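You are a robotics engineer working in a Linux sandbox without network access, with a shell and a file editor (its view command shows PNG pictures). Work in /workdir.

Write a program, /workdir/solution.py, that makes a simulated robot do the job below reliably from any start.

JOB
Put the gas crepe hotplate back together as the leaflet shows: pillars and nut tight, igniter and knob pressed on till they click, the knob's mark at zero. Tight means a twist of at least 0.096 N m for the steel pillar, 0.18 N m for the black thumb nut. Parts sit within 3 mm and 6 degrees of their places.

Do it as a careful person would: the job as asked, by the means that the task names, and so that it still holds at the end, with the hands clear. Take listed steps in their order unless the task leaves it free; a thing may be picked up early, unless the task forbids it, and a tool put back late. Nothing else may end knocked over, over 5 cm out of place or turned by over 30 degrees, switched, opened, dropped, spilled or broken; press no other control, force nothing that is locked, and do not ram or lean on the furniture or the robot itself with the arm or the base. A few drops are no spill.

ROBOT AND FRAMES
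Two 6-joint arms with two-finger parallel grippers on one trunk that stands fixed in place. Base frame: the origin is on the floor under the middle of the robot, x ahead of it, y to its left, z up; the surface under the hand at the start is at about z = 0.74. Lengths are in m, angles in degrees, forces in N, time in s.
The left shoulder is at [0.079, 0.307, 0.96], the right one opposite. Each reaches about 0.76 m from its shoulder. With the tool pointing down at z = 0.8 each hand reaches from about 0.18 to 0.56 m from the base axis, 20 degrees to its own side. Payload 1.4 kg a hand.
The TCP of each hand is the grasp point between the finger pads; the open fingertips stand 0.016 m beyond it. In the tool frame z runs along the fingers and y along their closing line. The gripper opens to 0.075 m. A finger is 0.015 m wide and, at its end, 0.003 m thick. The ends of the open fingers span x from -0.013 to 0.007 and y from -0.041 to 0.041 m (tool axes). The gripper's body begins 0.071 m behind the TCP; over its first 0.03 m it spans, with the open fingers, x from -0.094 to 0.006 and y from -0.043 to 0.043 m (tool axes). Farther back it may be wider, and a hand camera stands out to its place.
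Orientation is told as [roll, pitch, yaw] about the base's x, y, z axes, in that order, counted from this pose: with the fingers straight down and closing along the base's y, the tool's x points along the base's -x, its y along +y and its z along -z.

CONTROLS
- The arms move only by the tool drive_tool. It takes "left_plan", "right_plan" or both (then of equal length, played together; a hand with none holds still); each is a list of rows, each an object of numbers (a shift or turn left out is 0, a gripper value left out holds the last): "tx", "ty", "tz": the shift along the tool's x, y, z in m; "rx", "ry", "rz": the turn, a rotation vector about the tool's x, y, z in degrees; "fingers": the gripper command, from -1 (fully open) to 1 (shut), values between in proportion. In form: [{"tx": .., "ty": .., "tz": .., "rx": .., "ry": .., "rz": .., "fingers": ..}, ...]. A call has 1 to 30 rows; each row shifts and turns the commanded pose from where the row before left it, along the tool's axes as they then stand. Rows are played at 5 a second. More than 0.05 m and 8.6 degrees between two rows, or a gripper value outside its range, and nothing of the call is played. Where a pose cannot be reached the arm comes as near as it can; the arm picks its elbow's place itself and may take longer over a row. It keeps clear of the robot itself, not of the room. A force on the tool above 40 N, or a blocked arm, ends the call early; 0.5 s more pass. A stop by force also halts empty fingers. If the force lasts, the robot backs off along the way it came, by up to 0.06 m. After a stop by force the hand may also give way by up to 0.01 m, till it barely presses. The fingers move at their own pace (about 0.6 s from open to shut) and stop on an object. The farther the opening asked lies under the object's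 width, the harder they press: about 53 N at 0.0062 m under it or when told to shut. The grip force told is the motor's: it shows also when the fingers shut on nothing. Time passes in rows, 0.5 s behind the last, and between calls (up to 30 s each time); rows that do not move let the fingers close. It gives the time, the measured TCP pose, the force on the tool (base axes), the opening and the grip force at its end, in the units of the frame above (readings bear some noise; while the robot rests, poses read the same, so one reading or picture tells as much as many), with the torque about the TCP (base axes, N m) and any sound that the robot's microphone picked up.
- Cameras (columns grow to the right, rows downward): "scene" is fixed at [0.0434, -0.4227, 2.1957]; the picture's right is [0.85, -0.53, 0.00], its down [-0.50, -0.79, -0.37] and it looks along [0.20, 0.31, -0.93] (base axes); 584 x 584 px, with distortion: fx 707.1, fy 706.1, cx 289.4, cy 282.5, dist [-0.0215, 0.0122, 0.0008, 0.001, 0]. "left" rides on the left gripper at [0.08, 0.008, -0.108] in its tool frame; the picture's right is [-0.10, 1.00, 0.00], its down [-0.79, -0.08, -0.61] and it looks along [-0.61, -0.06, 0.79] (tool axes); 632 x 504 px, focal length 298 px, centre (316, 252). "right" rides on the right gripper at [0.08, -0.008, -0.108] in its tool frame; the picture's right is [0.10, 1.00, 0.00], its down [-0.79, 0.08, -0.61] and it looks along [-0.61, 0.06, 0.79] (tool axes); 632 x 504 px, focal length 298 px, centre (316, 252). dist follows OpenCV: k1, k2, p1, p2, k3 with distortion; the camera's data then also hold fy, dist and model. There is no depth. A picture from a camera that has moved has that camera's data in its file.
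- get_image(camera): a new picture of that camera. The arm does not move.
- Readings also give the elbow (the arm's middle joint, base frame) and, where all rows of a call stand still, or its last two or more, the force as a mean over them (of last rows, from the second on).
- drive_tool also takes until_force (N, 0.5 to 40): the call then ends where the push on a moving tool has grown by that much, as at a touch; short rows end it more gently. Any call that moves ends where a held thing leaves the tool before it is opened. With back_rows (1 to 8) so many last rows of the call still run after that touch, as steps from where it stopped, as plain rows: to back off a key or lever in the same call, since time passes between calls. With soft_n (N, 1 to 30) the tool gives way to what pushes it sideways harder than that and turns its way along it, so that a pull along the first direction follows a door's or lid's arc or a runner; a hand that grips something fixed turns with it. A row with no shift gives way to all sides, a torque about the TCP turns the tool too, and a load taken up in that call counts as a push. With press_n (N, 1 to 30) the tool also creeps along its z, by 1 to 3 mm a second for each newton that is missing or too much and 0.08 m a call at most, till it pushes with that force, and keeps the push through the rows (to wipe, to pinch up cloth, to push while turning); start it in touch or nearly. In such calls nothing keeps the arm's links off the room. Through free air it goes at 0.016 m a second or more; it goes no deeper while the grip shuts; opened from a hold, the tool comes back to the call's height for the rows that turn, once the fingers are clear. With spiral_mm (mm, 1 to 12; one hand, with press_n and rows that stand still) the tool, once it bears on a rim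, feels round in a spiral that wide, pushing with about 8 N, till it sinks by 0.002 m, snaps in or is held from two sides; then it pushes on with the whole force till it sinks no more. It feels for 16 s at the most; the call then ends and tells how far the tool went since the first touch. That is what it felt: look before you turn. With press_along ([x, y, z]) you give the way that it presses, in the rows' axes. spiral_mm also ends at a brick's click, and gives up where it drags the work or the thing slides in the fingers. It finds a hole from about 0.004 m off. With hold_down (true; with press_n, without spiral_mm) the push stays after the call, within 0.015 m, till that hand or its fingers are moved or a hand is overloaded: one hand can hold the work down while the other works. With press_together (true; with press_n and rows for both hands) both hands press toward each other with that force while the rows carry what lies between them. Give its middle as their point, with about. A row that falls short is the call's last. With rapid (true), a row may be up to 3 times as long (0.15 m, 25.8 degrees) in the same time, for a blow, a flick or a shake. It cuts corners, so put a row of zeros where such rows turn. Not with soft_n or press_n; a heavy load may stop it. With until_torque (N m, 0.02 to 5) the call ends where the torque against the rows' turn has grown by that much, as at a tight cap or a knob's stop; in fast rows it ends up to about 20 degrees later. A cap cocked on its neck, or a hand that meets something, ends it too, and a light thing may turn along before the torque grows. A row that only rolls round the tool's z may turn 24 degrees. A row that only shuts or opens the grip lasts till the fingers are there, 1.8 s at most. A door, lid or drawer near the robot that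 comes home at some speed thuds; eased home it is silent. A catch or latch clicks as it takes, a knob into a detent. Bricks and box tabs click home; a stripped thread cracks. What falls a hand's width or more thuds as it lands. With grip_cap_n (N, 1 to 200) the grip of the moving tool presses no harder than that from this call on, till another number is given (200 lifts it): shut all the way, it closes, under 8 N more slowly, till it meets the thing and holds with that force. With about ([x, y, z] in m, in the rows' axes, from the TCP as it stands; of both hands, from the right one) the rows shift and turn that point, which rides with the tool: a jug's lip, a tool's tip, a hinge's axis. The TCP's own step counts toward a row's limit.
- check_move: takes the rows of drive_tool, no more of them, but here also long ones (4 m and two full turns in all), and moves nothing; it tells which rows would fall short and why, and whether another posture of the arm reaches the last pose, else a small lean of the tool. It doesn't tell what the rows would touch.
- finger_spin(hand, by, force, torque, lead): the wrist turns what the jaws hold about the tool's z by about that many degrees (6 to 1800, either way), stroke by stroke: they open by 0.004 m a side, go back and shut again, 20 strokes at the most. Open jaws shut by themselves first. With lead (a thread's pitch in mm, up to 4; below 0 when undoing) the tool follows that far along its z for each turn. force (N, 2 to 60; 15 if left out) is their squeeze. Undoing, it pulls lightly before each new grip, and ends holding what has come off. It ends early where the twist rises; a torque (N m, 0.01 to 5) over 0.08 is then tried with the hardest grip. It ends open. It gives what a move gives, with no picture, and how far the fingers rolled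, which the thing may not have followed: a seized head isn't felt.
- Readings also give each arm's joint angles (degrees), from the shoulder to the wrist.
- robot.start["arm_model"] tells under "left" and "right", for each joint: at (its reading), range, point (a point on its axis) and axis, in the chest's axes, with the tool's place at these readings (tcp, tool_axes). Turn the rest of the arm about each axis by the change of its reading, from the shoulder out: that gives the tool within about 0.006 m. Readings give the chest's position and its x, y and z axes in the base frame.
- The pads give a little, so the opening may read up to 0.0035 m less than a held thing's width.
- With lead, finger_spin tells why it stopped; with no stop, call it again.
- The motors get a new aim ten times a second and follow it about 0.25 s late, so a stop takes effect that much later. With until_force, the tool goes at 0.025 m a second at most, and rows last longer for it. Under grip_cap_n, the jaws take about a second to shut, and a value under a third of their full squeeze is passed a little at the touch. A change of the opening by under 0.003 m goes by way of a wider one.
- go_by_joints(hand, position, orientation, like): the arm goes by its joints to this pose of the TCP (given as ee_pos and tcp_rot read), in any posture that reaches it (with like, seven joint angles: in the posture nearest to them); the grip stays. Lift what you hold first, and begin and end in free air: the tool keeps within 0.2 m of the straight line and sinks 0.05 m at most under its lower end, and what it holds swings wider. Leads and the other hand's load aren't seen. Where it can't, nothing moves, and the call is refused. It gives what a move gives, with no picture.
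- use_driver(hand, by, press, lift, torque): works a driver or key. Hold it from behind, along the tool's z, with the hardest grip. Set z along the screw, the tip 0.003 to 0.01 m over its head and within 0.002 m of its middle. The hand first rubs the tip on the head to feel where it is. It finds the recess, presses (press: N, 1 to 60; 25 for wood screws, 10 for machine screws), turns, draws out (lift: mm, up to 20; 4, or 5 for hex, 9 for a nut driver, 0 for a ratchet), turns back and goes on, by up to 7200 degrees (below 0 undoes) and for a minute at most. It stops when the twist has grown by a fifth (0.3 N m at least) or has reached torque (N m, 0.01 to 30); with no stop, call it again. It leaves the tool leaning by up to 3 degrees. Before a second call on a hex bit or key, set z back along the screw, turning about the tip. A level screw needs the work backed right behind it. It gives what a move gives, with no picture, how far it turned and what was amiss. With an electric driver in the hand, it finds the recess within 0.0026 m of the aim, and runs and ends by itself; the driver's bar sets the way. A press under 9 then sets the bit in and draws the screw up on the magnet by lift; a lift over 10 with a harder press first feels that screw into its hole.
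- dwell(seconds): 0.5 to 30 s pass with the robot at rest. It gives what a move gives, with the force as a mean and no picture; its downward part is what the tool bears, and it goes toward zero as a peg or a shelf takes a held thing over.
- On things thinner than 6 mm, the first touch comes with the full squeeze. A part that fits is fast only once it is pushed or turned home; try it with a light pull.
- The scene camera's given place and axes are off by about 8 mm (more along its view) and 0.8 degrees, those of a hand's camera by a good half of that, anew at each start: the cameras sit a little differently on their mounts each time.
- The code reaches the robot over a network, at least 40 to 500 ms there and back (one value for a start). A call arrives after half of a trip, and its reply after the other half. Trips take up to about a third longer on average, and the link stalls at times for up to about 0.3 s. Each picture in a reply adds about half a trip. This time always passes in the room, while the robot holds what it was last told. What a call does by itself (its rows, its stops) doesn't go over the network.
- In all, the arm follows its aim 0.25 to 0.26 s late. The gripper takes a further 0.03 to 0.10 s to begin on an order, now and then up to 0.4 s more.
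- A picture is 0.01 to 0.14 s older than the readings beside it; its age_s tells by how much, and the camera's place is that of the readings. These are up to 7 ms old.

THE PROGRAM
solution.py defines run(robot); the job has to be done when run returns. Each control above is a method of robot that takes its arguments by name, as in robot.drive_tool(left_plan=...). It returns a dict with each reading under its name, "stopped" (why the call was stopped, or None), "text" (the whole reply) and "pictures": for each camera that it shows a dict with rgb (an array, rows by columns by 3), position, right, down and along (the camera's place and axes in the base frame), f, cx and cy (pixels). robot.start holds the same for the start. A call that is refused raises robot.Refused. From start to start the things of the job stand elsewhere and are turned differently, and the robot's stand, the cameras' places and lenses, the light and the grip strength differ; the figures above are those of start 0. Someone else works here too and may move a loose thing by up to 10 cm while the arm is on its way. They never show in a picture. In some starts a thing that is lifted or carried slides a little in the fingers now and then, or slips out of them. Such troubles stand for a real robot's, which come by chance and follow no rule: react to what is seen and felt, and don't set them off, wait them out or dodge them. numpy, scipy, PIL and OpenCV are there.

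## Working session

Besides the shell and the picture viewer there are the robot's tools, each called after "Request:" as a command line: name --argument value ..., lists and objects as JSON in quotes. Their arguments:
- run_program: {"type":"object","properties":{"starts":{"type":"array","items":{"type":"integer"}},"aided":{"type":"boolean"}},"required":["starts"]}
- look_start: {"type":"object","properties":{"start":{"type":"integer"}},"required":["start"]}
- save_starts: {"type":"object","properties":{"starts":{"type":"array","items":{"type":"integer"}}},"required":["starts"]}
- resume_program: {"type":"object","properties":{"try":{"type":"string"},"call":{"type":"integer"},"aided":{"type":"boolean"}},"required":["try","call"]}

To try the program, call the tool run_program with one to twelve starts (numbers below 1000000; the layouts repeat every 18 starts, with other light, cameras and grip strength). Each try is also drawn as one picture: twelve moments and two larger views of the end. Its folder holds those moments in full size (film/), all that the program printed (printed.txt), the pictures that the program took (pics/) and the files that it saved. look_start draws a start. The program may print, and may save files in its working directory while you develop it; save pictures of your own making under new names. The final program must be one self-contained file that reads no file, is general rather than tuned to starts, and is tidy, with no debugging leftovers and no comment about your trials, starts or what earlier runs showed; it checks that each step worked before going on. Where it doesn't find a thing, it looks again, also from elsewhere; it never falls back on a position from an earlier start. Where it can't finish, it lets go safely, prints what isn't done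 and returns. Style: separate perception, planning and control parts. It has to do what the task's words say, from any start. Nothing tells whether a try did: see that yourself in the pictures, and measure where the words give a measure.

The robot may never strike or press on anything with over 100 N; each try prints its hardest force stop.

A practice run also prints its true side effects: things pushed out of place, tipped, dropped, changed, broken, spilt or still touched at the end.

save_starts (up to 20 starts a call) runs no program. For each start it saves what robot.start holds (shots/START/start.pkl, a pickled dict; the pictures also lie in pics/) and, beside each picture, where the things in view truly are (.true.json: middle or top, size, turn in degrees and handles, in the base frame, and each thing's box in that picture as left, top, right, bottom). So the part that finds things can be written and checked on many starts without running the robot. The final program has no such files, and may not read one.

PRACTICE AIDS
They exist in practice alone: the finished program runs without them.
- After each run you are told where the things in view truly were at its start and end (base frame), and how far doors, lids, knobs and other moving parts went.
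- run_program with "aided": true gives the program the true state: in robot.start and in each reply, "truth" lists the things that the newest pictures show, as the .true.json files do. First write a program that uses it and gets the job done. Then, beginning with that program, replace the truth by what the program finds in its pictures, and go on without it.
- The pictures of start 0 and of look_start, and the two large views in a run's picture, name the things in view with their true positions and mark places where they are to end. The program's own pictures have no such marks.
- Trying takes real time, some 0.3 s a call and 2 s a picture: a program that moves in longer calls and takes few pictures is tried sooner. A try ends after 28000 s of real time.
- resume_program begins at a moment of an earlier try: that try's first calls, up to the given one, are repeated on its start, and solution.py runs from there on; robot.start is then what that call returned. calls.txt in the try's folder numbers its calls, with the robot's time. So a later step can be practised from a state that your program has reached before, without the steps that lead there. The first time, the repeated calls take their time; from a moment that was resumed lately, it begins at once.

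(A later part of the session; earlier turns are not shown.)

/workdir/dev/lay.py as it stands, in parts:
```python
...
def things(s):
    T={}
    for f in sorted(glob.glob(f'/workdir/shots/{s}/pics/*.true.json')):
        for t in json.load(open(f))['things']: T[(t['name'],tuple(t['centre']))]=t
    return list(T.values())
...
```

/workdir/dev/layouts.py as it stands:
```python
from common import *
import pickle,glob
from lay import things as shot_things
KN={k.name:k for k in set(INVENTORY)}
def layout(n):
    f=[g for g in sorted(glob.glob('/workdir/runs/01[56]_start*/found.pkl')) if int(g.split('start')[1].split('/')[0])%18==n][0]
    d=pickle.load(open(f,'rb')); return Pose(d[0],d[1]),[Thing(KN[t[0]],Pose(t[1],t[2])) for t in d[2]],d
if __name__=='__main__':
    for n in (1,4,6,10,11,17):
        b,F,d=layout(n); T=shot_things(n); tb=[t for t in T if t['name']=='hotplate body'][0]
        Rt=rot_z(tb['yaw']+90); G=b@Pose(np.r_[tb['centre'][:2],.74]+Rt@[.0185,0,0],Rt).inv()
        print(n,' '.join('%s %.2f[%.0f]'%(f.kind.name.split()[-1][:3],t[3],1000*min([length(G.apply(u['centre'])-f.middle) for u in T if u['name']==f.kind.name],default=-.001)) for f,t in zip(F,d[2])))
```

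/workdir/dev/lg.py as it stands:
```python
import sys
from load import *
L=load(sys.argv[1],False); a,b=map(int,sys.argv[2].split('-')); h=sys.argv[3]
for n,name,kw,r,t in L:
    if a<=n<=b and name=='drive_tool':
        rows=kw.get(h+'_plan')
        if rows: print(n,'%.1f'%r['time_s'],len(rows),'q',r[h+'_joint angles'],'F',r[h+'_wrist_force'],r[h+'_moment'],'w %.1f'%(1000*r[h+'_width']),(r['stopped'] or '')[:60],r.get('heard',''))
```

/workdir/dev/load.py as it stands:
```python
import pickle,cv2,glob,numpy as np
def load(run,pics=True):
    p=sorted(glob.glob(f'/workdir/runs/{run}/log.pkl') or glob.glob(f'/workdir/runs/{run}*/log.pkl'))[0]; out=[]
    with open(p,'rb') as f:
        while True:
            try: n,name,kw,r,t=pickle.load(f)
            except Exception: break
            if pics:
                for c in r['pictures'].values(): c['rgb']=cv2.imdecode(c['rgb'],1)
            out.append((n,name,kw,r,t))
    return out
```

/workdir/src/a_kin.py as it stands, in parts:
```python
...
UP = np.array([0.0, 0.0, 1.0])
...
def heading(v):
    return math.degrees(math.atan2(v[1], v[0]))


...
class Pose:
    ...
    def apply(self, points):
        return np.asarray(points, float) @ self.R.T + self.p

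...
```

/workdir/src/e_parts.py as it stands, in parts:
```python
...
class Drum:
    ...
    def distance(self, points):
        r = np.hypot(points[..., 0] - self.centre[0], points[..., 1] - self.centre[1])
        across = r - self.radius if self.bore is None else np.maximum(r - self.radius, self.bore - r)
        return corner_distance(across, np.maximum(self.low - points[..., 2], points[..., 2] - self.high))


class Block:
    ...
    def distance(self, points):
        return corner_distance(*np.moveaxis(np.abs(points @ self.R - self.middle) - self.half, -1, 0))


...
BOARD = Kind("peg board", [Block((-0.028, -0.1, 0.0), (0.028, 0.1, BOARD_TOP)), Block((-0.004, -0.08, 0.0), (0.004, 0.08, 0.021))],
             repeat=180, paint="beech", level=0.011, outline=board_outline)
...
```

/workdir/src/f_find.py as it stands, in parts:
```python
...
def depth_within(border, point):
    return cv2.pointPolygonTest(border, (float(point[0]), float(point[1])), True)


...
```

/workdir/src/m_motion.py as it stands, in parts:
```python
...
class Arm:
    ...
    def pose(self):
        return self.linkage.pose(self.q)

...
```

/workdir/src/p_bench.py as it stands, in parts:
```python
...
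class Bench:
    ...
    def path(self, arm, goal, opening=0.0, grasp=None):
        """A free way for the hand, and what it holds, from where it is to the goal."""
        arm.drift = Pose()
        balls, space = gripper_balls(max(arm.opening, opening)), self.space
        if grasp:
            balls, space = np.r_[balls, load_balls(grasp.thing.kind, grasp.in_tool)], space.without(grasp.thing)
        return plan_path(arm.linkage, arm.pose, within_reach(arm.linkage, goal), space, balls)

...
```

```bash
cd /workdir/dev; cat > q1.py <<'E'
from load import *
import numpy as np
for s in (100,101,107):
    L=load('018_start%d'%s,False); last=None; print('---',s); out=[]
    for n,name,kw,r,t in L:
        T=r.get('truth') or []
        B=[t for t in T if t['name']=='hotplate body']; U=[t for t in T if t['name']=='star burner']
        if B and U and U[0]['foot_top_z'][0]>.79:
            cur=(round((U[0]['yaw']-B[0]['yaw']+30)%60-30,1),round(U[0]['foot_top_z'][0]*1000-740))
            if cur!=last: out.append('%d:%s'%(n,cur)); last=cur
    print(' '.join(out))
print(U[0]); print(B[0])
E
python3 q1.py; grep -n "" ../runs/018_start101/trace.txt | sed -n '58,76p' | cut -c1-170; ls ../runs/003* ../runs/013*|head -40
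```

```text
--- 100
138:(10.0, 93) 139:(10.0, 95) 141:(9.0, 87) 142:(9.0, 95) 144:(9.0, 103) 145:(9.0, 93) 146:(9.0, 83) 147:(9.0, 76) 148:(9.0, 67) 149:(9.0, 63) 152:(10.0, 98) 154:(9.0, 94) 155:(9.0, 82) 156:(9.0, 77) 157:(9.0, 68) 158:(9.0, 63) 160:(10.0, 95) 161:(10.0, 99) 162:(9.0, 94) 163:(9.0, 86) 164:(10.0, 78) 165:(9.0, 64) 166:(10.0, 63) 168:(10.0, 101) 170:(9.0, 102) 171:(9.0, 89) 172:(9.0, 92) 173:(9.0, 87) 174:(9.0, 76) 175:(9.0, 67) 176:(9.0, 63) 177:(9.0, 64) 258:(8.0, 64) 259:(10.0, 64) 263:(13.0, 64) 267:(14.0, 64)
--- 101
155:(10.0, 96) 156:(10.0, 93) 158:(10.0, 105) 159:(10.0, 106) 160:(10.0, 95) 161:(10.0, 86) 162:(10.0, 77) 163:(9.0, 66) 164:(9.0, 63) 165:(10.0, 63) 167:(10.0, 64) 263:(9.0, 64)
--- 107
160:(-1.0, 90) 161:(0.0, 100) 163:(0.0, 89) 164:(0.0, 101) 166:(0.0, 94) 167:(0.0, 97) 168:(0.0, 92) 169:(0.0, 87) 170:(0.0, 72) 171:(0.0, 63) 173:(0.0, 64)
58:146 383s == star burner right True cost 0.2 lean 10 [ 350.3 -342.8  741.2] 
59:148 391s watch 0.81/227 [-0.1 -0.5 -0.3  0.  -0.1 -0.1] tru [-2.2 -2.6 -0.8] T0 Y167 z0 #16
60:150 396s watch 0.82/220 [-0.   0.3 -0.3 -0.  -0.   0. ] tru [-2.3 -2.3 -1.1] T0 Y167 z0 #17
61:151 402s down [-0.5 -0.   0.3  0.   0.  -0.1] 
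62:152 404s grip 34.5 41.9 
63:153 404s in hand 0.13/187 [ 1.9 -0.4  0.1 -0.4  0.  -0.2] #18
64:154 408s lifted [-2.  -0.1 -8.5  0.1  0.5 -0.1] [0.2, -0.1, -5.5] 
65:156 416s in hand 0.15/189 [ 0.1 -0.1  3.  -0.2  2.  -0. ] #19
66:156 416s sight True drift [-2.6 -0.6 -2.3 -0.1  0.5  0. ] part [-8.7 -2.5 36.9 -1.   2.9  0.2] tru [2.3 0.  2.4] T3 Y-82 z93 
67:159 426s in hand 0.12/191 [ 0.2 -0.   0.   0.6  0.4 -0.9] #20
68:159 426s sight True drift [ 1.2 -0.9 -0.5  0.1  0.8 -0.2] part [ 4.1  0.  45.8  0.6  0.  -0.1] tru [ 4.6 -2.7  0.3] T1 Y-82 z106 
69:160 432s over [0. 0. 0.] [ 0.2 -0.9 36.1 -0.2  0.  -0. ] 
70:161 435s lower 26.1 [ 0.2 -0.1 25.9 -0.  -0.3  0. ]  
71:162 438s lower 16.1 [ 1.8  0.3 18.5  0.1 -0.5  0.1]  
72:163 440s lower 6.1 [ 3.4 -1.3  8.  -0.1 -0.6 -0.4]  
73:164 444s lower -3.9 [ 3.1 -1.2  2.2 -0.1 -0.7 -0.3]  
74:165 446s lower -6.0 [ 2.8 -1.1  1.8  0.  -0.8 -0.2]  
75:169 454s watch 0.18/206 [-0.1  0.2  0.7 -0.1  0.1  1.2] tru [-1.6 -0.4 -0.8] T0 Y-82 z64 #21
76:169 454s !! not seen 
../runs/003_start0:
a.png
b.png
calls.txt
d.png
e.png
f.png
film
film.png
h.png
i.png
pics
printed.txt
solution.py

../runs/013_start0:
calls.txt
film
film.png
log.pkl
pics
printed.txt
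solution.pyTraceback (most recent call last):
  File "/workdir/dev/q1.py", line 12, in <module>
    print(U[0]); print(B[0])
          ~^^^
IndexError: list index out of range
```

```bash
cd /workdir; ls runs/003_start0/pics runs/013_start0/pics | head -80; python3 -c "
import cv2,glob
for f in sorted(glob.glob('runs/003_start0/?.png')): print(f,cv2.imread(f).shape)"
```

```text
runs/003_start0/pics:
000_left.json
000_left.png
000_right.json
000_right.png
000_scene.json
000_scene.png
002_left.json
002_left.png
004_left.json
004_left.png
007_left.json
007_left.png
010_left.json
010_left.png
012_left.json
012_left.png
015_left.json
015_left.png
019_left.json
019_left.png

runs/013_start0/pics:
022_left.json
022_left.png
031_left.json
031_left.png
033_left.json
033_left.png
042_left.json
042_left.png
052_left.json
052_left.png
054_left.json
054_left.png
063_left.json
063_left.png
078_left.json
078_left.png
080_left.json
080_left.png
089_left.json
089_left.png
103_left.json
103_left.png
105_left.json
105_left.png
114_left.json
114_left.png
runs/003_start0/a.png (504, 632, 3)
runs/003_start0/b.png (504, 632, 3)
runs/003_start0/d.png (504, 632, 3)
runs/003_start0/e.png (504, 632, 3)
runs/003_start0/f.png (504, 632, 3)
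runs/003_start0/h.png (504, 632, 3)
runs/003_start0/i.png (504, 632, 3)
```

```bash
cd /workdir; python3 -c "
import cv2,glob,numpy as np
ims=[cv2.resize(cv2.imread(f),None,fx=.4,fy=.4,interpolation=cv2.INTER_AREA) for f in sorted(glob.glob('runs/003_start0/?.png'))]
ims.append(ims[0]*0)
cv2.imwrite('view/a.png',np.vstack([np.hstack(ims[:4]),np.hstack(ims[4:8])]))"
```

```text
(no output)
```

View /workdir/view/a.png

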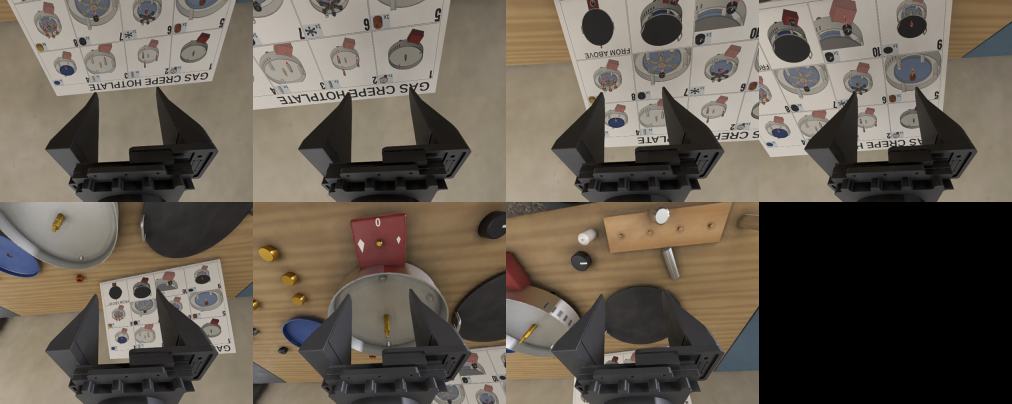

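```bash
cd /workdir; python3 -c "
import cv2,glob,numpy as np
d=cv2.imread('runs/003_start0/d.png')[::-1,::-1]; e=cv2.imread('runs/003_start0/e.png')[::-1,::-1]
a=cv2.resize(d[262:390,85:450],None,fx=3.2,fy=3.2,interpolation=cv2.INTER_LANCZOS4)
b=cv2.resize(e[262:400,290:632],None,fx=3.4,fy=3.4,interpolation=cv2.INTER_LANCZOS4)
w=min(a.shape[1],b.shape[1])
cv2.imwrite('view/a.png',np.vstack([a[:,:w],b[:,:w]]))"
```

```text
(no output)
```

View /workdir/view/a.png

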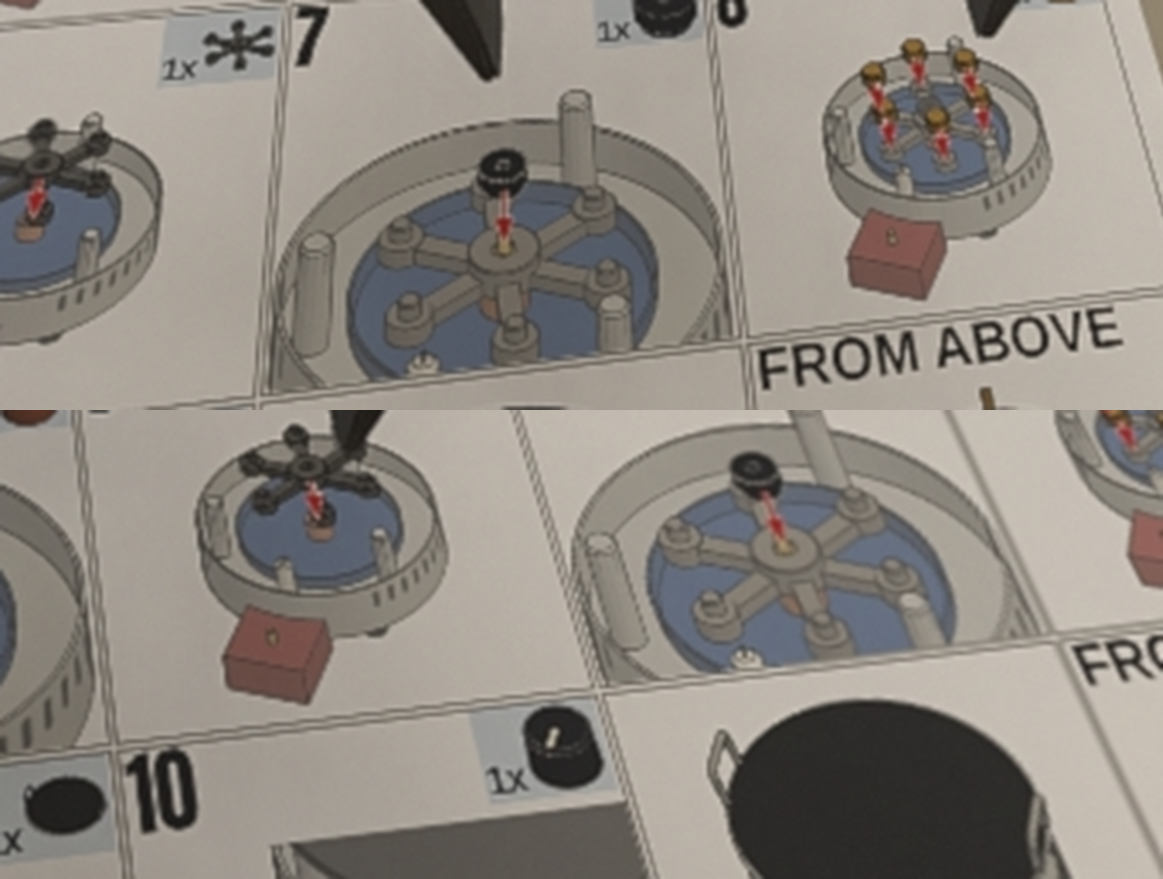

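```bash
cd /workdir; sed -n '62,125p' runs/018_start96/trace.txt | grep -v "in hand" | cut -c1-150; echo; sed -n '77,112p' runs/018_start101/trace.txt | cut -c1-150
```

```text
158 398s == gas knob left True cost 0.9 lean 10 [283.5 348.7 741.2] 
161 409s watch 0.92/57 [ 0.9 -0.8 -0.1  0.  -0.   0.1] tru [-0.3  0.7 -0.1] T0 Y151 z0 #25
163 414s watch 0.90/57 [-0.3  0.2 -0.1  0.  -0.   0.5] tru [-0.6  1.  -0.2] T0 Y151 z0 #26
164 420s down [-0.6  0.3  0.1 -0.1  0.2 -0.2] 
165 422s grip 34.3 29.6 
167 425s lifted [-1.  -0.8 -1.8  0.  -0.  -0. ] [-0.4, -0.4, -1.8] 
170 439s sight False drift [0. 0. 0. 0. 0. 0.] part [-1.1  0.6 36.   0.8 -0.4  0. ]  
172 444s sight False drift [0. 0. 0. 0. 0. 0.] part [-0.6 -0.1 18.6  0.4  0.  -0.2]  
173 449s over [0. 0. 0.] [ 0.5 -0.8 16.7 -0.1 -0.1 -0. ] 
174 452s lower 6.7 [ 1.3 -0.4 10.8 -0.2 -0.1  0.2]  
175 454s lower -3.3 [ 0.7  0.5  9.1  0.2 -0.4  0.2]  
176 454s sight False drift [0. 0. 0. 0. 0. 0.] part [ 0.7  0.5  9.   0.3 -0.4  0.1]  
178 459s sight False drift [0. 0. 0. 0. 0. 0.] part [-0.7  1.4 15.3  0.3  0.1  0.2]  
180 468s over [0. 0. 0.] [ 0.3  0.3 16.6 -0.1 -0.  -0. ] 
181 471s lower 6.6 [ 1.6 -1.  10.7 -0.1 -0.1  0.1]  
182 474s lower -3.4 [ 1.1  0.7  9.2  0.5 -0.6  0.2]  
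183 474s sight False drift [0. 0. 0. 0. 0. 0.] part [ 0.   0.8  7.2  0.6 -0.8  1.1]  
185 478s sight False drift [0. 0. 0. 0. 0. 0.] part [ 0.1  0.4 15.4  0.3 -0.   0.1]  
187 486s over [1.6 0.  0. ] [-0.7  0.4 16.5  0.1 -0.  -0.2] 
188 489s lower 6.5 [ 1.5 -1.   9.4 -0.3 -0.3  0. ]  
189 492s lower -3.5 [ 2.2 -0.6  8.8  0.1 -0.6 -0.1]  
190 492s sight False drift [0. 0. 0. 0. 0. 0.] part [ 3.9 -0.5  8.7  0.1 -0.6 -0.1]  
192 496s sight False drift [0. 0. 0. 0. 0. 0.] part [ 1.9  0.8 15.5  0.3  0.3 -0.2]  
193 502s over [-1.6  0.   0. ] [ 0.1 -0.2 16.3 -0.1 -0.1  0.2] 
194 504s lower 6.3 [ 0.7 -0.2  8.9 -0.2 -0.1  0. ]  
195 507s lower -3.7 [ 1.2  0.6  7.   0.  -0.2  0.2]  
196 507s sight False drift [0. 0. 0. 0. 0. 0.] part [-0.3  0.8  7.   0.2 -0.4  0.2]  
198 512s sight False drift [0. 0. 0. 0. 0. 0.] part [-1.4 -0.6 17.6 -0.2 -0.  -0.4]  
199 517s over [0.  1.6 0. ] [-0.3 -0.5 17.2 -0.1  0.  -0.3] 
200 520s lower 7.2 [ 0.2 -0.3  9.   0.   0.1  0.2]  
201 523s lower -2.8 [ 0.1  0.1  7.8  0.2 -0.1  0.3]  
202 523s sight False drift [0. 0. 0. 0. 0. 0.] part [ 0.1  1.6  8.   0.  -0.2  0. ]  
204 528s sight False drift [0. 0. 0. 0. 0. 0.] part [ 0.   1.5 16.9 -0.1  0.  -0.2]  
205 533s over [-0.  -1.6  0. ] [-0.1 -0.5 16.6  0.2  0.1 -0.2] 
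206 536s lower 6.6 [ 1.9  0.1  9.9 -0.1 -0.3  0.3]  
207 539s lower -3.4 [ 2.5  0.2  9.3  0.2 -0.6  0.4]  
208 539s sight False drift [0. 0. 0. 0. 0. 0.] part [ 2.6 -1.4  9.4  0.1 -0.6  0.2]  
210 544s sight False drift [0. 0. 0. 0. 0. 0.] part [ 1.  -1.9 16.5 -0.1 -0.   0.1]  
211 549s over [3. 0. 0.] [ 0.5  0.4 17.  -0.2 -0.1  0.3] 
212 552s lower 7.0 [ 0.9 -0.1  9.7 -0.2 -0.2  0. ]  
213 555s lower -3.0 [ 1.6  0.1  9.1  0.5 -0.7  0.1]  
214 555s sight False drift [0. 0. 0. 0. 0. 0.] part [ 4.5  0.1  9.2  0.2 -0.6 -0.1]  
216 560s sight False drift [0. 0. 0. 0. 0. 0.] part [ 2.8  0.5 15.7  0.2  0.2 -0.4]  
217 566s over [-3.  0.  0.] [-0.3  0.2 16.1  0.1  0.1 -0.1] 
218 569s lower 6.1 [ 1.5 -0.6  7.  -0.3 -0.3 -0.1]  
219 572s lower -3.9 [ 1.2 -0.5 -1.7 -0.1 -0.4 -0.2]  
220 574s lower -4.0 [ 1.6 -0.2 -1.9 -0.1 -0.4 -0.1]  

169 454s == black thumb nut right True cost 3.7 lean 44 [ 713.9 -166.6  741.2] 
171 463s watch 0.91/27 [-0.4  0.1  0.   0.  -0.  -0. ] tru [-0.9 -0.7  0. ] T0 Y4 z0 #22
173 469s watch 0.95/40 [-0.6  0.4 -0.1 -0.   0.   0. ] tru [-1.4 -0.4 -0.1] T0 Y4 z0 #23
176 482s down [-0.5 -0.1 -0.2 -0.1  0.1  0. ] 
177 484s grip 25.8 23.5 
178 484s in hand 0.59/21 [ 0.3 -0.1  0.1 -0.1 -0.1 -0. ] #24
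179 488s lifted [-2.7 -0.8 -8.7 -0.2  0.8 -0. ] [-1.1, 0.1, -1.5] 
181 496s in hand 0.90/21 [-0.4 -0.2  0.1 -0.3  1.2 -0. ] #25
181 496s sight True drift [-0.5  0.6 -0.4 -0.  -0.1  0. ] part [-1.6  0.8 39.2 -0.5  1.3  0.1] tru [-3.   0.2  0.2] T1 Y6 z119 
183 501s in hand 0.90/21 [-0.  -0.   0.  -0.1 -0.1 -0. ] #26
183 501s sight True drift [-0.1  0.8 -0.2  0.  -0.   0. ] part [ 0.9 -1.2 21.8 -0.2 -0.  -0.1] tru [-2.6  0.2 -0.2] T1 Y6 z102 
186 514s over [0. 0. 0.] [ 0.3 -0.3 16.5 -0.2  0.1 -0.1] 
187 517s lower 6.5 [ 0.5  0.3 13.1  0.2 -0.6 -0.1]  
188 520s lower -3.0 [ 1.1  0.2 12.  -0.  -1.1 -0.1]  
189 520s in hand 0.90/21 [-0.   0.  -0.  -0.1 -0.  -0. ] #27
189 520s sight True drift [-0.3  1.3  0.9 -0.  -0.   0. ] part [ 1.   0.7 13.1 -0.1 -1.2 -0.1] tru [-1.7  0.1  0.1] T2 Y6 z93 
191 524s in hand 0.90/21 [-0.   0.   0.  -0.  -0.1  0. ] #28
191 524s sight True drift [-0.7  1.6 -0.6 -0.   0.1  0. ] part [-1.1 -0.2 14.4 -0.5  0.1 -0. ] tru [-1.6  0.2 -0.6] T1 Y6 z95 
194 537s over [0. 0. 0.] [-0.1 -0.1 17.6  0.1 -0.   0. ] 
195 540s lower 7.6 [ 1.4  0.4 13.3  0.4 -0.2  0.1]  
196 543s lower -2.4 [ 1.7  0.6 12.2  0.4 -0.6  0. ]  
197 543s in hand 0.86/21 [-0.  -0.  -0.  -0.   0.3 -0. ] #29
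197 543s sight True drift [-0.3  1.3  0.6  0.  -0.   0. ] part [ 2.   0.2 13.5  0.3 -0.4  0. ] tru [-1.5 -0.4 -0.5] T0 Y7 z94 
199 547s in hand 0.81/21 [-0.  -0.   0.  -0.   0.1  0. ] #30
199 547s sight True drift [-0.   0.3 -0.7 -0.  -0.  -0. ] part [ 0.7 -2.2 15.3 -0.4  0.2 -0.1] tru [-1.7 -0.8 -0.7] T1 Y6 z96 
200 553s over [1.6 0.  0. ] [ 0.5  0.2 17.9  0.1 -0.1  0.1] 
201 556s lower 7.9 [ 1.2  0.8 13.6  0.5 -0.4 -0. ]  
202 559s lower -2.1 [ 4.5  4.4 12.7  1.4 -1.5 -0. ]  
203 559s in hand 0.95/21 [-0.1  0.  -0.  -0.1  0.2 -0. ] #31
203 559s sight True drift [ 0.5  0.6  0.5  0.  -0.1  0. ] part [ 6.5  4.7 13.9  1.3 -1.4  0. ] tru [-2.2 -0.1 -1.1] T2 Y6 z94 
205 563s in hand 0.88/21 [-0.   0.   0.   0.  -0.1  0. ] #32
205 563s sight True drift [-0.4  0.7 -0.8 -0.  -0.   0. ] part [ 0.5 -0.8 14.  -0.2  0.3 -0.3] tru [-3.   0.6 -0. ] T1 Y6 z94 
206 569s over [-1.6  0.   0. ] [ 0.3 -0.8 18.  -0.   0.1 -0.3] 
207 572s lower 8.0 [ 0.2  1.  12.   0.3 -0.3  0.1]  
208 575s lower -2.0 [ 0.   1.1  6.9  0.1 -0.5  0. ]  
212 583s watch 0.14/40 [-0.   0.1 -0.2  0.   0.   0. ] tru [-1.5  0.4 -5.2] T0 Y7 z88 #33
```

```bash
cd /workdir; sed -n '113,134p' runs/018_start101/trace.txt | cut -c1-200; cd dev; python3 lg.py 018_start101 255-282 left | cut -c1-210; grep -h stroke ../runs/017_start73/trace.txt | head -12 | cut -c1-150
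```

```text
212 583s !! not seen 
212 583s strokes left 432.5 232.5 0.0 
215 597s watch 0.75/40 [ 0.5  0.9  1.   0.   0.1 -0. ] tru [-1.   1.2 -4. ] T0 Y7 z88 #34
217 603s watch 0.63/40 [ 0.7  0.9  1.4 -0.   0.  -0. ] tru [-0.8  1.2 -3.6] T0 Y7 z88 #35
218 609s down [-0.7  0.4 -1.1  0.2  0.1 -0.1] 
222 627s stroke 200.0 [ 1.1 -0.3 -3.   0.   0.2  0.6] 0.02 idle 0.00 0.03 26.5  
226 641s stroke 400.0 [ 0.6 -0.7 -2.9 -0.2  0.1  0.3] -0.02 idle 0.00 -0.01 27.0  
230 656s stroke 600.0 [ 0.8 -0.  -2.3 -0.   0.4  0.4] 0.02 idle 0.00 0.01 26.0  
234 671s stroke 800.0 [ 1.  -0.7 -1.8  0.   0.1  0.5] 0.06 idle 0.00 0.09 26.6  
238 687s stroke 1000.0 [ 0.9 -0.1 -2.8 -0.2  0.4  0.3] -0.00 idle 0.00 0.01 25.9  
242 702s stroke 1200.0 [ 1.4  0.2 -2.2  0.   0.1  0.4] 0.03 idle 0.00 0.05 26.9  
246 717s stroke 1400.0 [ 1.  -0.  -1.8  0.   0.4  0.5] 0.02 idle 0.00 0.03 25.8  
250 731s stroke 1600.0 [ 1.1  0.2 -2.1  0.1  0.3  0.3] 0.03 idle 0.00 0.04 27.0  
254 746s stroke 1800.0 [ 1.5  0.6 -1.7 -0.   0.4  0.5] 0.03 idle 0.00 0.04 26.3  
258 760s stroke 2000.0 [ 1.1 -0.3 -1.8  0.2  0.6  0.4] 0.01 idle 0.00 0.02 26.6  
262 776s stroke 2200.0 [ 1.2 -0.  -2.3 -0.2  0.6  2. ] 0.23 idle 0.00 0.24 25.9  
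266 788s !! the left arm stopped: stopped in row 9 (left hand): the held thing left the tool; the commanded pose is now the measured one 
269 796s strokes left 432.5 232.5 0.0 
271 803s watch 0.74/40 [-0.1 -0.5 -0.5  0.   0.   0. ] tru [-1.6 -0.2  0.5] T0 Y-31 z82 #36
273 808s watch 0.55/40 [-0.3 -0.2 -0.3 -0.  -0.  -0. ] tru [-1.8  0.1  0.7] T0 Y-31 z82 #37
275 818s down [ 0.6  0.4  0.8 -0.1 -0.1  0.1] 
279 834s !! the left arm stopped: stopped in row 9 (left hand): the held thing left the tool; the commanded pose is now the measured one 
255 747.8 1 q [35.8, 46.9, 0.0, 69.2, 63.1, 90.5, -92.5] F [0.1, -0.4, -0.7] [0.0, 0.04, 0.03] w 38.9  
256 752.9 17 q [25.5, 46.6, 0.0, 69.8, 62.9, 90.6, 97.0] F [7.6, -3.3, -0.6] [0.03, 0.07, -0.08] w 38.9  
257 755.3 1 q [25.5, 46.6, 0.0, 69.9, 62.9, 90.6, 97.1] F [-1.0, 0.4, 0.2] [-0.06, -0.04, -0.01] w 26.6  
258 760.5 18 q [35.9, 47.2, 0.0, 68.6, 63.6, 90.4, -92.2] F [2.1, -1.1, 0.5] [-0.01, -0.04, 0.02] w 26.6  
259 762.7 1 q [35.9, 47.0, 0.0, 69.0, 63.2, 90.6, -92.5] F [0.7, 1.0, -0.3] [0.0, -0.02, 0.03] w 38.8  
260 767.8 17 q [25.6, 47.1, 0.0, 68.9, 63.6, 90.8, 97.0] F [3.7, -0.6, -0.1] [-0.01, 0.03, -0.05] w 38.8  
261 770.2 1 q [25.6, 46.8, 0.0, 69.7, 63.1, 90.8, 97.1] F [0.1, -1.5, 1.2] [0.02, -0.02, -0.03] w 26.2  
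262 775.6 18 q [35.8, 47.3, 0.0, 68.4, 63.5, 90.2, -90.7] F [1.2, -2.0, -0.1] [-0.06, -0.11, 0.24] w 25.9  
263 777.6 1 q [35.8, 47.2, 0.0, 68.5, 63.2, 90.4, -92.0] F [3.6, -2.0, -0.1] [0.0, 0.06, 0.02] w 38.9  
264 782.8 17 q [25.6, 47.1, 0.0, 68.9, 63.3, 90.9, 96.9] F [5.9, -2.4, 0.0] [-0.01, 0.11, -0.04] w 38.9  
265 785.1 1 q [25.6, 47.2, 0.0, 68.9, 63.8, 90.8, 97.2] F [1.3, -1.8, -1.4] [0.0, -0.01, -0.02] w 27.0  
266 788.5 18 q [29.7, 61.2, 0.0, 42.2, 70.3, 90.8, 11.2] F [9.8, -6.1, 0.6] [0.08, 0.07, 0.0] w 0.0 stopped in row 9 (left hand): the held thing left the tool;  
267 790.2 1 q [29.6, 61.3, 0.0, 42.2, 70.4, 90.8, 11.1] F [4.4, -2.6, -0.2] [0.03, 0.03, 0.01] w 0.0  
268 792.4 1 q [29.7, 61.5, 0.0, 40.7, 72.0, 91.0, 11.1] F [-2.0, 0.8, -0.7] [-0.06, -0.07, -0.02] w 39.9  
269 796.3 11 q [29.7, 63.3, 0.0, 24.5, 86.2, 91.5, 11.5] F [1.8, -1.0, 0.1] [-0.06, -0.07, 0.03] w 39.9  
270 802.7 21 q [25.6, 44.5, 0.0, 58.3, 77.2, 90.9, 97.4] F [-0.3, -0.1, -0.1] [0.0, 0.01, -0.02] w 38.8  
272 808.3 10 q [25.7, 44.0, 0.0, 64.5, 70.4, 90.7, 97.2] F [0.1, 0.1, 0.8] [0.02, -0.06, 0.01] w 38.8  
274 814.5 14 q [25.9, 45.7, 0.0, 70.8, 62.5, 90.8, 97.3] F [-7.7, 4.5, -1.3] [-0.01, -0.03, -0.05] w 38.8  
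275 818.2 10 q [25.6, 45.6, 0.0, 70.9, 62.1, 90.7, 97.2] F [1.4, -0.4, 0.9] [0.01, 0.03, 0.02] w 38.8  
276 823.6 18 q [35.9, 46.6, 0.0, 70.2, 62.4, 90.8, -92.4] F [2.3, -0.9, -1.1] [0.02, 0.01, 0.01] w 38.8  
277 828.7 17 q [25.7, 46.3, 0.0, 70.6, 62.5, 90.7, 96.9] F [4.5, -2.6, 0.4] [0.01, 0.03, -0.07] w 38.8  
278 831.0 1 q [25.8, 46.2, 0.0, 70.8, 61.9, 90.7, 97.3] F [3.7, -2.2, 0.5] [-0.04, -0.04, 0.08] w 26.1  
279 834.1 18 q [29.0, 59.7, 0.0, 45.0, 69.0, 91.6, 18.5] F [-7.0, 4.6, -1.2] [0.04, -0.12, -0.02] w 0.2 stopped in row 9 (left hand): the held thing left the tool;  
280 835.9 1 q [29.0, 59.7, 0.0, 45.0, 69.0, 91.6, 18.5] F [-0.9, 1.1, -0.6] [-0.04, -0.09, -0.01] w 0.2  
281 837.9 1 q [29.2, 59.5, 0.0, 45.7, 69.0, 91.6, 18.5] F [-5.7, 3.6, -1.5] [-0.04, -0.08, -0.02] w 40.0  
282 841.7 11 q [29.3, 63.1, 0.0, 25.4, 86.2, 91.6, 18.7] F [-5.2, 2.2, -0.9] [-0.03, -0.09, -0.02] w 40.0  
149 331s strokes left 382.5 182.5 9.999999999999975 
158 355s stroke 200.0 [ 0.4 -1.   0.5 -0.4 -0.   0.6] [-0.11, -0.07, 0.05] [-2.0, 0.3, -0.7]  
162 370s stroke 400.0 [ 1.2  0.7 -1.4 -0.1 -0.3  0.4] [-0.03, 0.17, 0.01] [-0.9, 1.3, 0.0]  
166 385s stroke 600.0 [ 1.2  0.5  2.  -0.1 -0.2  0.2] [-0.01, -0.07, 0.05] [-3.4, 0.2, -0.5]  
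170 401s stroke 800.0 [ 1.9  0.3  2.4 -0.2 -0.2  0.5] [-0.1, -0.13, -0.01] [2.2, 0.0, 1.3]  
174 416s stroke 1000.0 [ 1.   0.2 -0.9  0.   0.4  0.4] [-0.07, -0.3, 0.0] [-3.9, 1.2, 0.3]  
178 431s stroke 1200.0 [1.8 1.  1.1 0.2 0.1 1.4] [-0.04, -0.15, 0.16] [0.7, -0.7, 0.1]  
182 446s stroke 1400.0 [ 2.7  2.5  0.5  0.3 -0.   1.7] [0.02, -0.03, 0.18] [2.5, -0.6, 0.6]  
186 462s stroke 1600.0 [ 0.  -1.8  3.6 -0.7  0.4  1.2] [-0.02, -0.13, 0.2] [-1.1, -0.6, -0.1]  
216 521s strokes left 450.0 250.0 9.999999999999975 
224 543s stroke 200.0 [ 1.4  1.2 -0.4  0.2  0.   0.4] [0.07, 0.08, 0.04] [1.7, 0.0, -0.5]  
228 558s stroke 400.0 [ 1.7  1.7 -1.   0.2  0.   0.6] [0.01, -0.16, 0.04] [1.5, -1.4, 0.0]  
```

```bash
cd /workdir/dev; cat p14.py lay.py p6.py; python3 - <<'E'
from layouts import *
for n in (0,8,9,14,3,7,15):
    b,F,d=layout(n)
    bo=[t for t in F if t.kind is BOARD][0]
    for t in F:
        if t.pose.tilt>45:
            print(n,t.kind.name,np.round(t.middle*1000),'axis heading %.0f tilt %.0f'%(heading(t.pose.R[:,2]),t.pose.tilt),'edge %.0f'%(1000*depth_within(d[3],t.middle)),[(o.kind.name.split()[-1],int(1000*o.distance(t.pose.apply(np.outer(np.linspace(0,t.kind.height,8),UP))).min())) for o in F if o is not t and o.distance(t.middle)<.07])
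E
```

```text
from layouts import *
import time
L={h:Linkage(h,np.zeros(10)) for h in HANDS}
def lean(T): return round(angle_between(T.R[:,2],-UP))
for n in map(int,sys.argv[1:]):
    b,F,d=layout(n); t0=time.time(); o=[]
    border=np.float32(b.apply([[-.25,-.6,0],[.4,-.6,0],[.4,.6,0],[-.25,.6,0]])[:,None,:2])
    for kind,seats in SEATS.items():
        todo=[t for t in F if t.kind is kind]
        for seat in seats:
            if not todo: o.append('MISSING'); continue
            th=min(todo,key=lambda t:t.middle[0]); todo.remove(th); S=b@seat; txt=kind.name.split()[-1][:3]+':'
            if kind is KNOB: th.pose=th.pose@Pose(R=rot_z(n*100))
            for k in range(3):
                sp=Space(b.p[2],F+[Thing(BODY,b)]); g=plan_leg(L,th,S,sp,border)
                if g is None: txt+='NONE'; break
                txt+='%s%d/%d'%(g.hand[0],lean(g.hold.at(th.pose,g.pick_yaw)),lean(g.hold.at(g.goal,g.place_yaw)))+('(%.1f)'%g.cost if g.final else '>'); th.pose=g.goal
                if g.final: break
            th.pose=S
            if kind in(PILLAR,NUT):
                st=[plan_stroke(L[h],kind,S,sp.without(th)) for h in HANDS]; txt+='['+','.join('%d@%d'%(x[1]-x[2],lean(x[0].tool)) if x else '-' for x in st)+']'
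            o.append(txt)
    print(n,' '.join(o),'%.0fs'%(time.time()-t0),flush=True)
import json,glob,numpy as np
def things(s):
    T={}
    for f in sorted(glob.glob(f'/workdir/shots/{s}/pics/*.true.json')):
        for t in json.load(open(f))['things']: T[(t['name'],tuple(t['centre']))]=t
    return list(T.values())
if __name__=='__main__':
  for s in range(18):
    T=things(s); o=[]
    for n,k in (('hotplate body','B'),('baking plate','PL'),('blue drip shield','SH'),('copper sleeve','SL'),('star burner','BU'),('black thumb nut','N'),('white igniter','I'),('steel pillar','P'),('brass flame cap','c')):
        L=[t for t in T if t['name']==n]
        o.append(k+' '+' '.join('(%d,%d%s%s)'%(t['centre'][0]*1000,t['centre'][1]*1000,',z%d'%(t['foot_top_z'][0]*1000) if t['foot_top_z'][0]>.7415 else '',',T%d'%t['tilt'] if t['tilt']>2 else '') for t in L))
    print(s,' '.join(o), [t['name'] for t in T if t['name'] not in ('hotplate body','baking plate','blue drip shield','copper sleeve','star burner','black thumb nut','white igniter','steel pillar','brass flame cap')])
from data import *
import time
NAMES={'steel pillar':PILLAR,'white igniter':IGNITER,'copper sleeve':SLEEVE,'black thumb nut':NUT,'brass flame cap':CAP,'gas knob':KNOB,'blue drip shield':SHIELD,'star burner':BURNER,'baking plate':PLATE,'peg board':BOARD}
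def prep(s):
    V,b,T=survey_data(s)
    for h in HANDS:
        W=[v for v in V if v.hand==h]; w=wood_tint(W)
        for v in W: dye(v,w)
    tb=[t for t in T if t['name']=='hotplate body'][0]
    Rt=rot_z(tb['yaw']+90); true_body=Pose(np.r_[tb['centre'][:2],.74]+Rt@[.0185,0,0],Rt)
    G=b@true_body.inv()
    for t in T: t['c']=G.apply(t['centre'])
    return V,b,T
ALL=[LEAFLET,PLATE,SHIELD,BURNER,BOARD]+[CAP]*6+[SLEEVE,KNOB,NUT]+[PILLAR]*3+[IGNITER]
if __name__=='__main__':
  for s in map(int,sys.argv[1:]):
    V,b,T=prep(s); t0=time.time()
    C=Chart(V,b.p[2],b.p,np.array([.33,.64]),[Thing(BODY,b)])
    F=C.find(ALL); o=[]
    for th in F:
        d=min([(length((t['c']-th.middle)),t['name']) for t in T if NAMES.get(t['name']) is th.kind],default=(-.001,''))
        o.append('%s %.2f%s[%.0f]'%(th.kind.name.split()[-1][:3],th.merit,'L' if th.pose.tilt>45 else 'b' if th.pose.p[2]>b.p[2]+.006 else '',d[0]*1000))
    print(s,len(F),' '.join(o),'time %.0f'%(time.time()-t0),flush=True)
    import pickle; pickle.dump((b.p,b.R,[(t.kind.name,t.pose.p,t.pose.R) for t in F]),open(f'/workdir/runs/015_start{s}/found.pkl','wb'))Traceback (most recent call last):
  File "<stdin>", line 7, in <module>
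IndexError: tuple index out of range
```

```bash
cd /workdir/dev; python3 - <<'E'
from layouts import *
for n in (0,8,9,14,3,7,15):
    b,F,d=layout(n)
    for t in F:
        if t.pose.tilt>45:
            print(n,t.kind.name,np.round(t.middle*1000),'body x %.0f'%(b.p[0]*1000),'axis heading %.0f tilt %.0f'%(heading(t.pose.R[:,2]),t.pose.tilt),[(o.kind.name.split()[-1],int(1000*o.distance(t.pose.apply(np.outer(np.linspace(0,t.kind.height,8),UP))).min())) for o in F if o is not t and o.distance(t.middle)<.07])
E
python3 - <<'E'
import sys; sys.path.insert(0,'/workdir/dev')
from lay import *
for s in (0,8,9,14,3,7,15):
    for t in things(s):
        if t['tilt']>20: print(s,{k:t[k] for k in t if k not in('box','box_px')})
E
```

```text
0 steel pillar [321. 426. 751.] body x 433 axis heading 22 tilt 94 [('plate', 40), ('board', 2)]
8 steel pillar [412. 489. 750.] body x 589 axis heading 77 tilt 93 [('board', 2)]
8 steel pillar [461. 330. 755.] body x 589 axis heading 170 tilt 93 [('plate', 5), ('board', 0), ('pillar', 40)]
9 steel pillar [415. 281. 753.] body x 496 axis heading 2 tilt 83 [('plate', 4), ('board', 2)]
14 steel pillar [282. 392. 752.] body x 486 axis heading -0 tilt 96 [('board', 1)]
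3 white igniter [317. 271. 747.] body x 548 axis heading -176 tilt 90 [('board', 0)]
7 white igniter [234. 294. 754.] body x 451 axis heading -169 tilt 89 [('board', 2), ('pillar', 38)]
15 white igniter [334. 285. 745.] body x 564 axis heading 177 tilt 89 [('board', 2), ('knob', 50), ('pillar', 27)]
0 {'name': 'steel pillar', 'centre': [0.315, 0.428, 0.749], 'size': [0.018, 0.018, 0.068], 'yaw': 110.0, 'tilt': 90, 'foot_top_z': [0.738, 0.76]}
8 {'name': 'steel pillar', 'centre': [0.416, 0.481, 0.749], 'size': [0.018, 0.018, 0.068], 'yaw': 167.0, 'tilt': 90, 'foot_top_z': [0.736, 0.762]}
8 {'name': 'steel pillar', 'centre': [0.465, 0.324, 0.755], 'size': [0.018, 0.018, 0.068], 'yaw': -69.0, 'tilt': 78, 'foot_top_z': [0.736, 0.773]}
9 {'name': 'steel pillar', 'centre': [0.413, 0.278, 0.757], 'size': [0.018, 0.018, 0.068], 'yaw': -87.0, 'tilt': 76, 'foot_top_z': [0.738, 0.775]}
14 {'name': 'steel pillar', 'centre': [0.286, 0.392, 0.749], 'size': [0.018, 0.018, 0.068], 'yaw': -87.0, 'tilt': 90, 'foot_top_z': [0.736, 0.762]}
3 {'name': 'white igniter', 'centre': [0.314, 0.269, 0.748], 'size': [0.016, 0.016, 0.059], 'yaw': -86.0, 'tilt': 90, 'foot_top_z': [0.737, 0.759]}
7 {'name': 'white igniter', 'centre': [0.226, 0.294, 0.748], 'size': [0.016, 0.016, 0.059], 'yaw': 102.0, 'tilt': 90, 'foot_top_z': [0.738, 0.758]}
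15 {'name': 'white igniter', 'centre': [0.323, 0.286, 0.748], 'size': [0.016, 0.016, 0.059], 'yaw': -92.0, 'tilt': 90, 'foot_top_z': [0.738, 0.758]}
```

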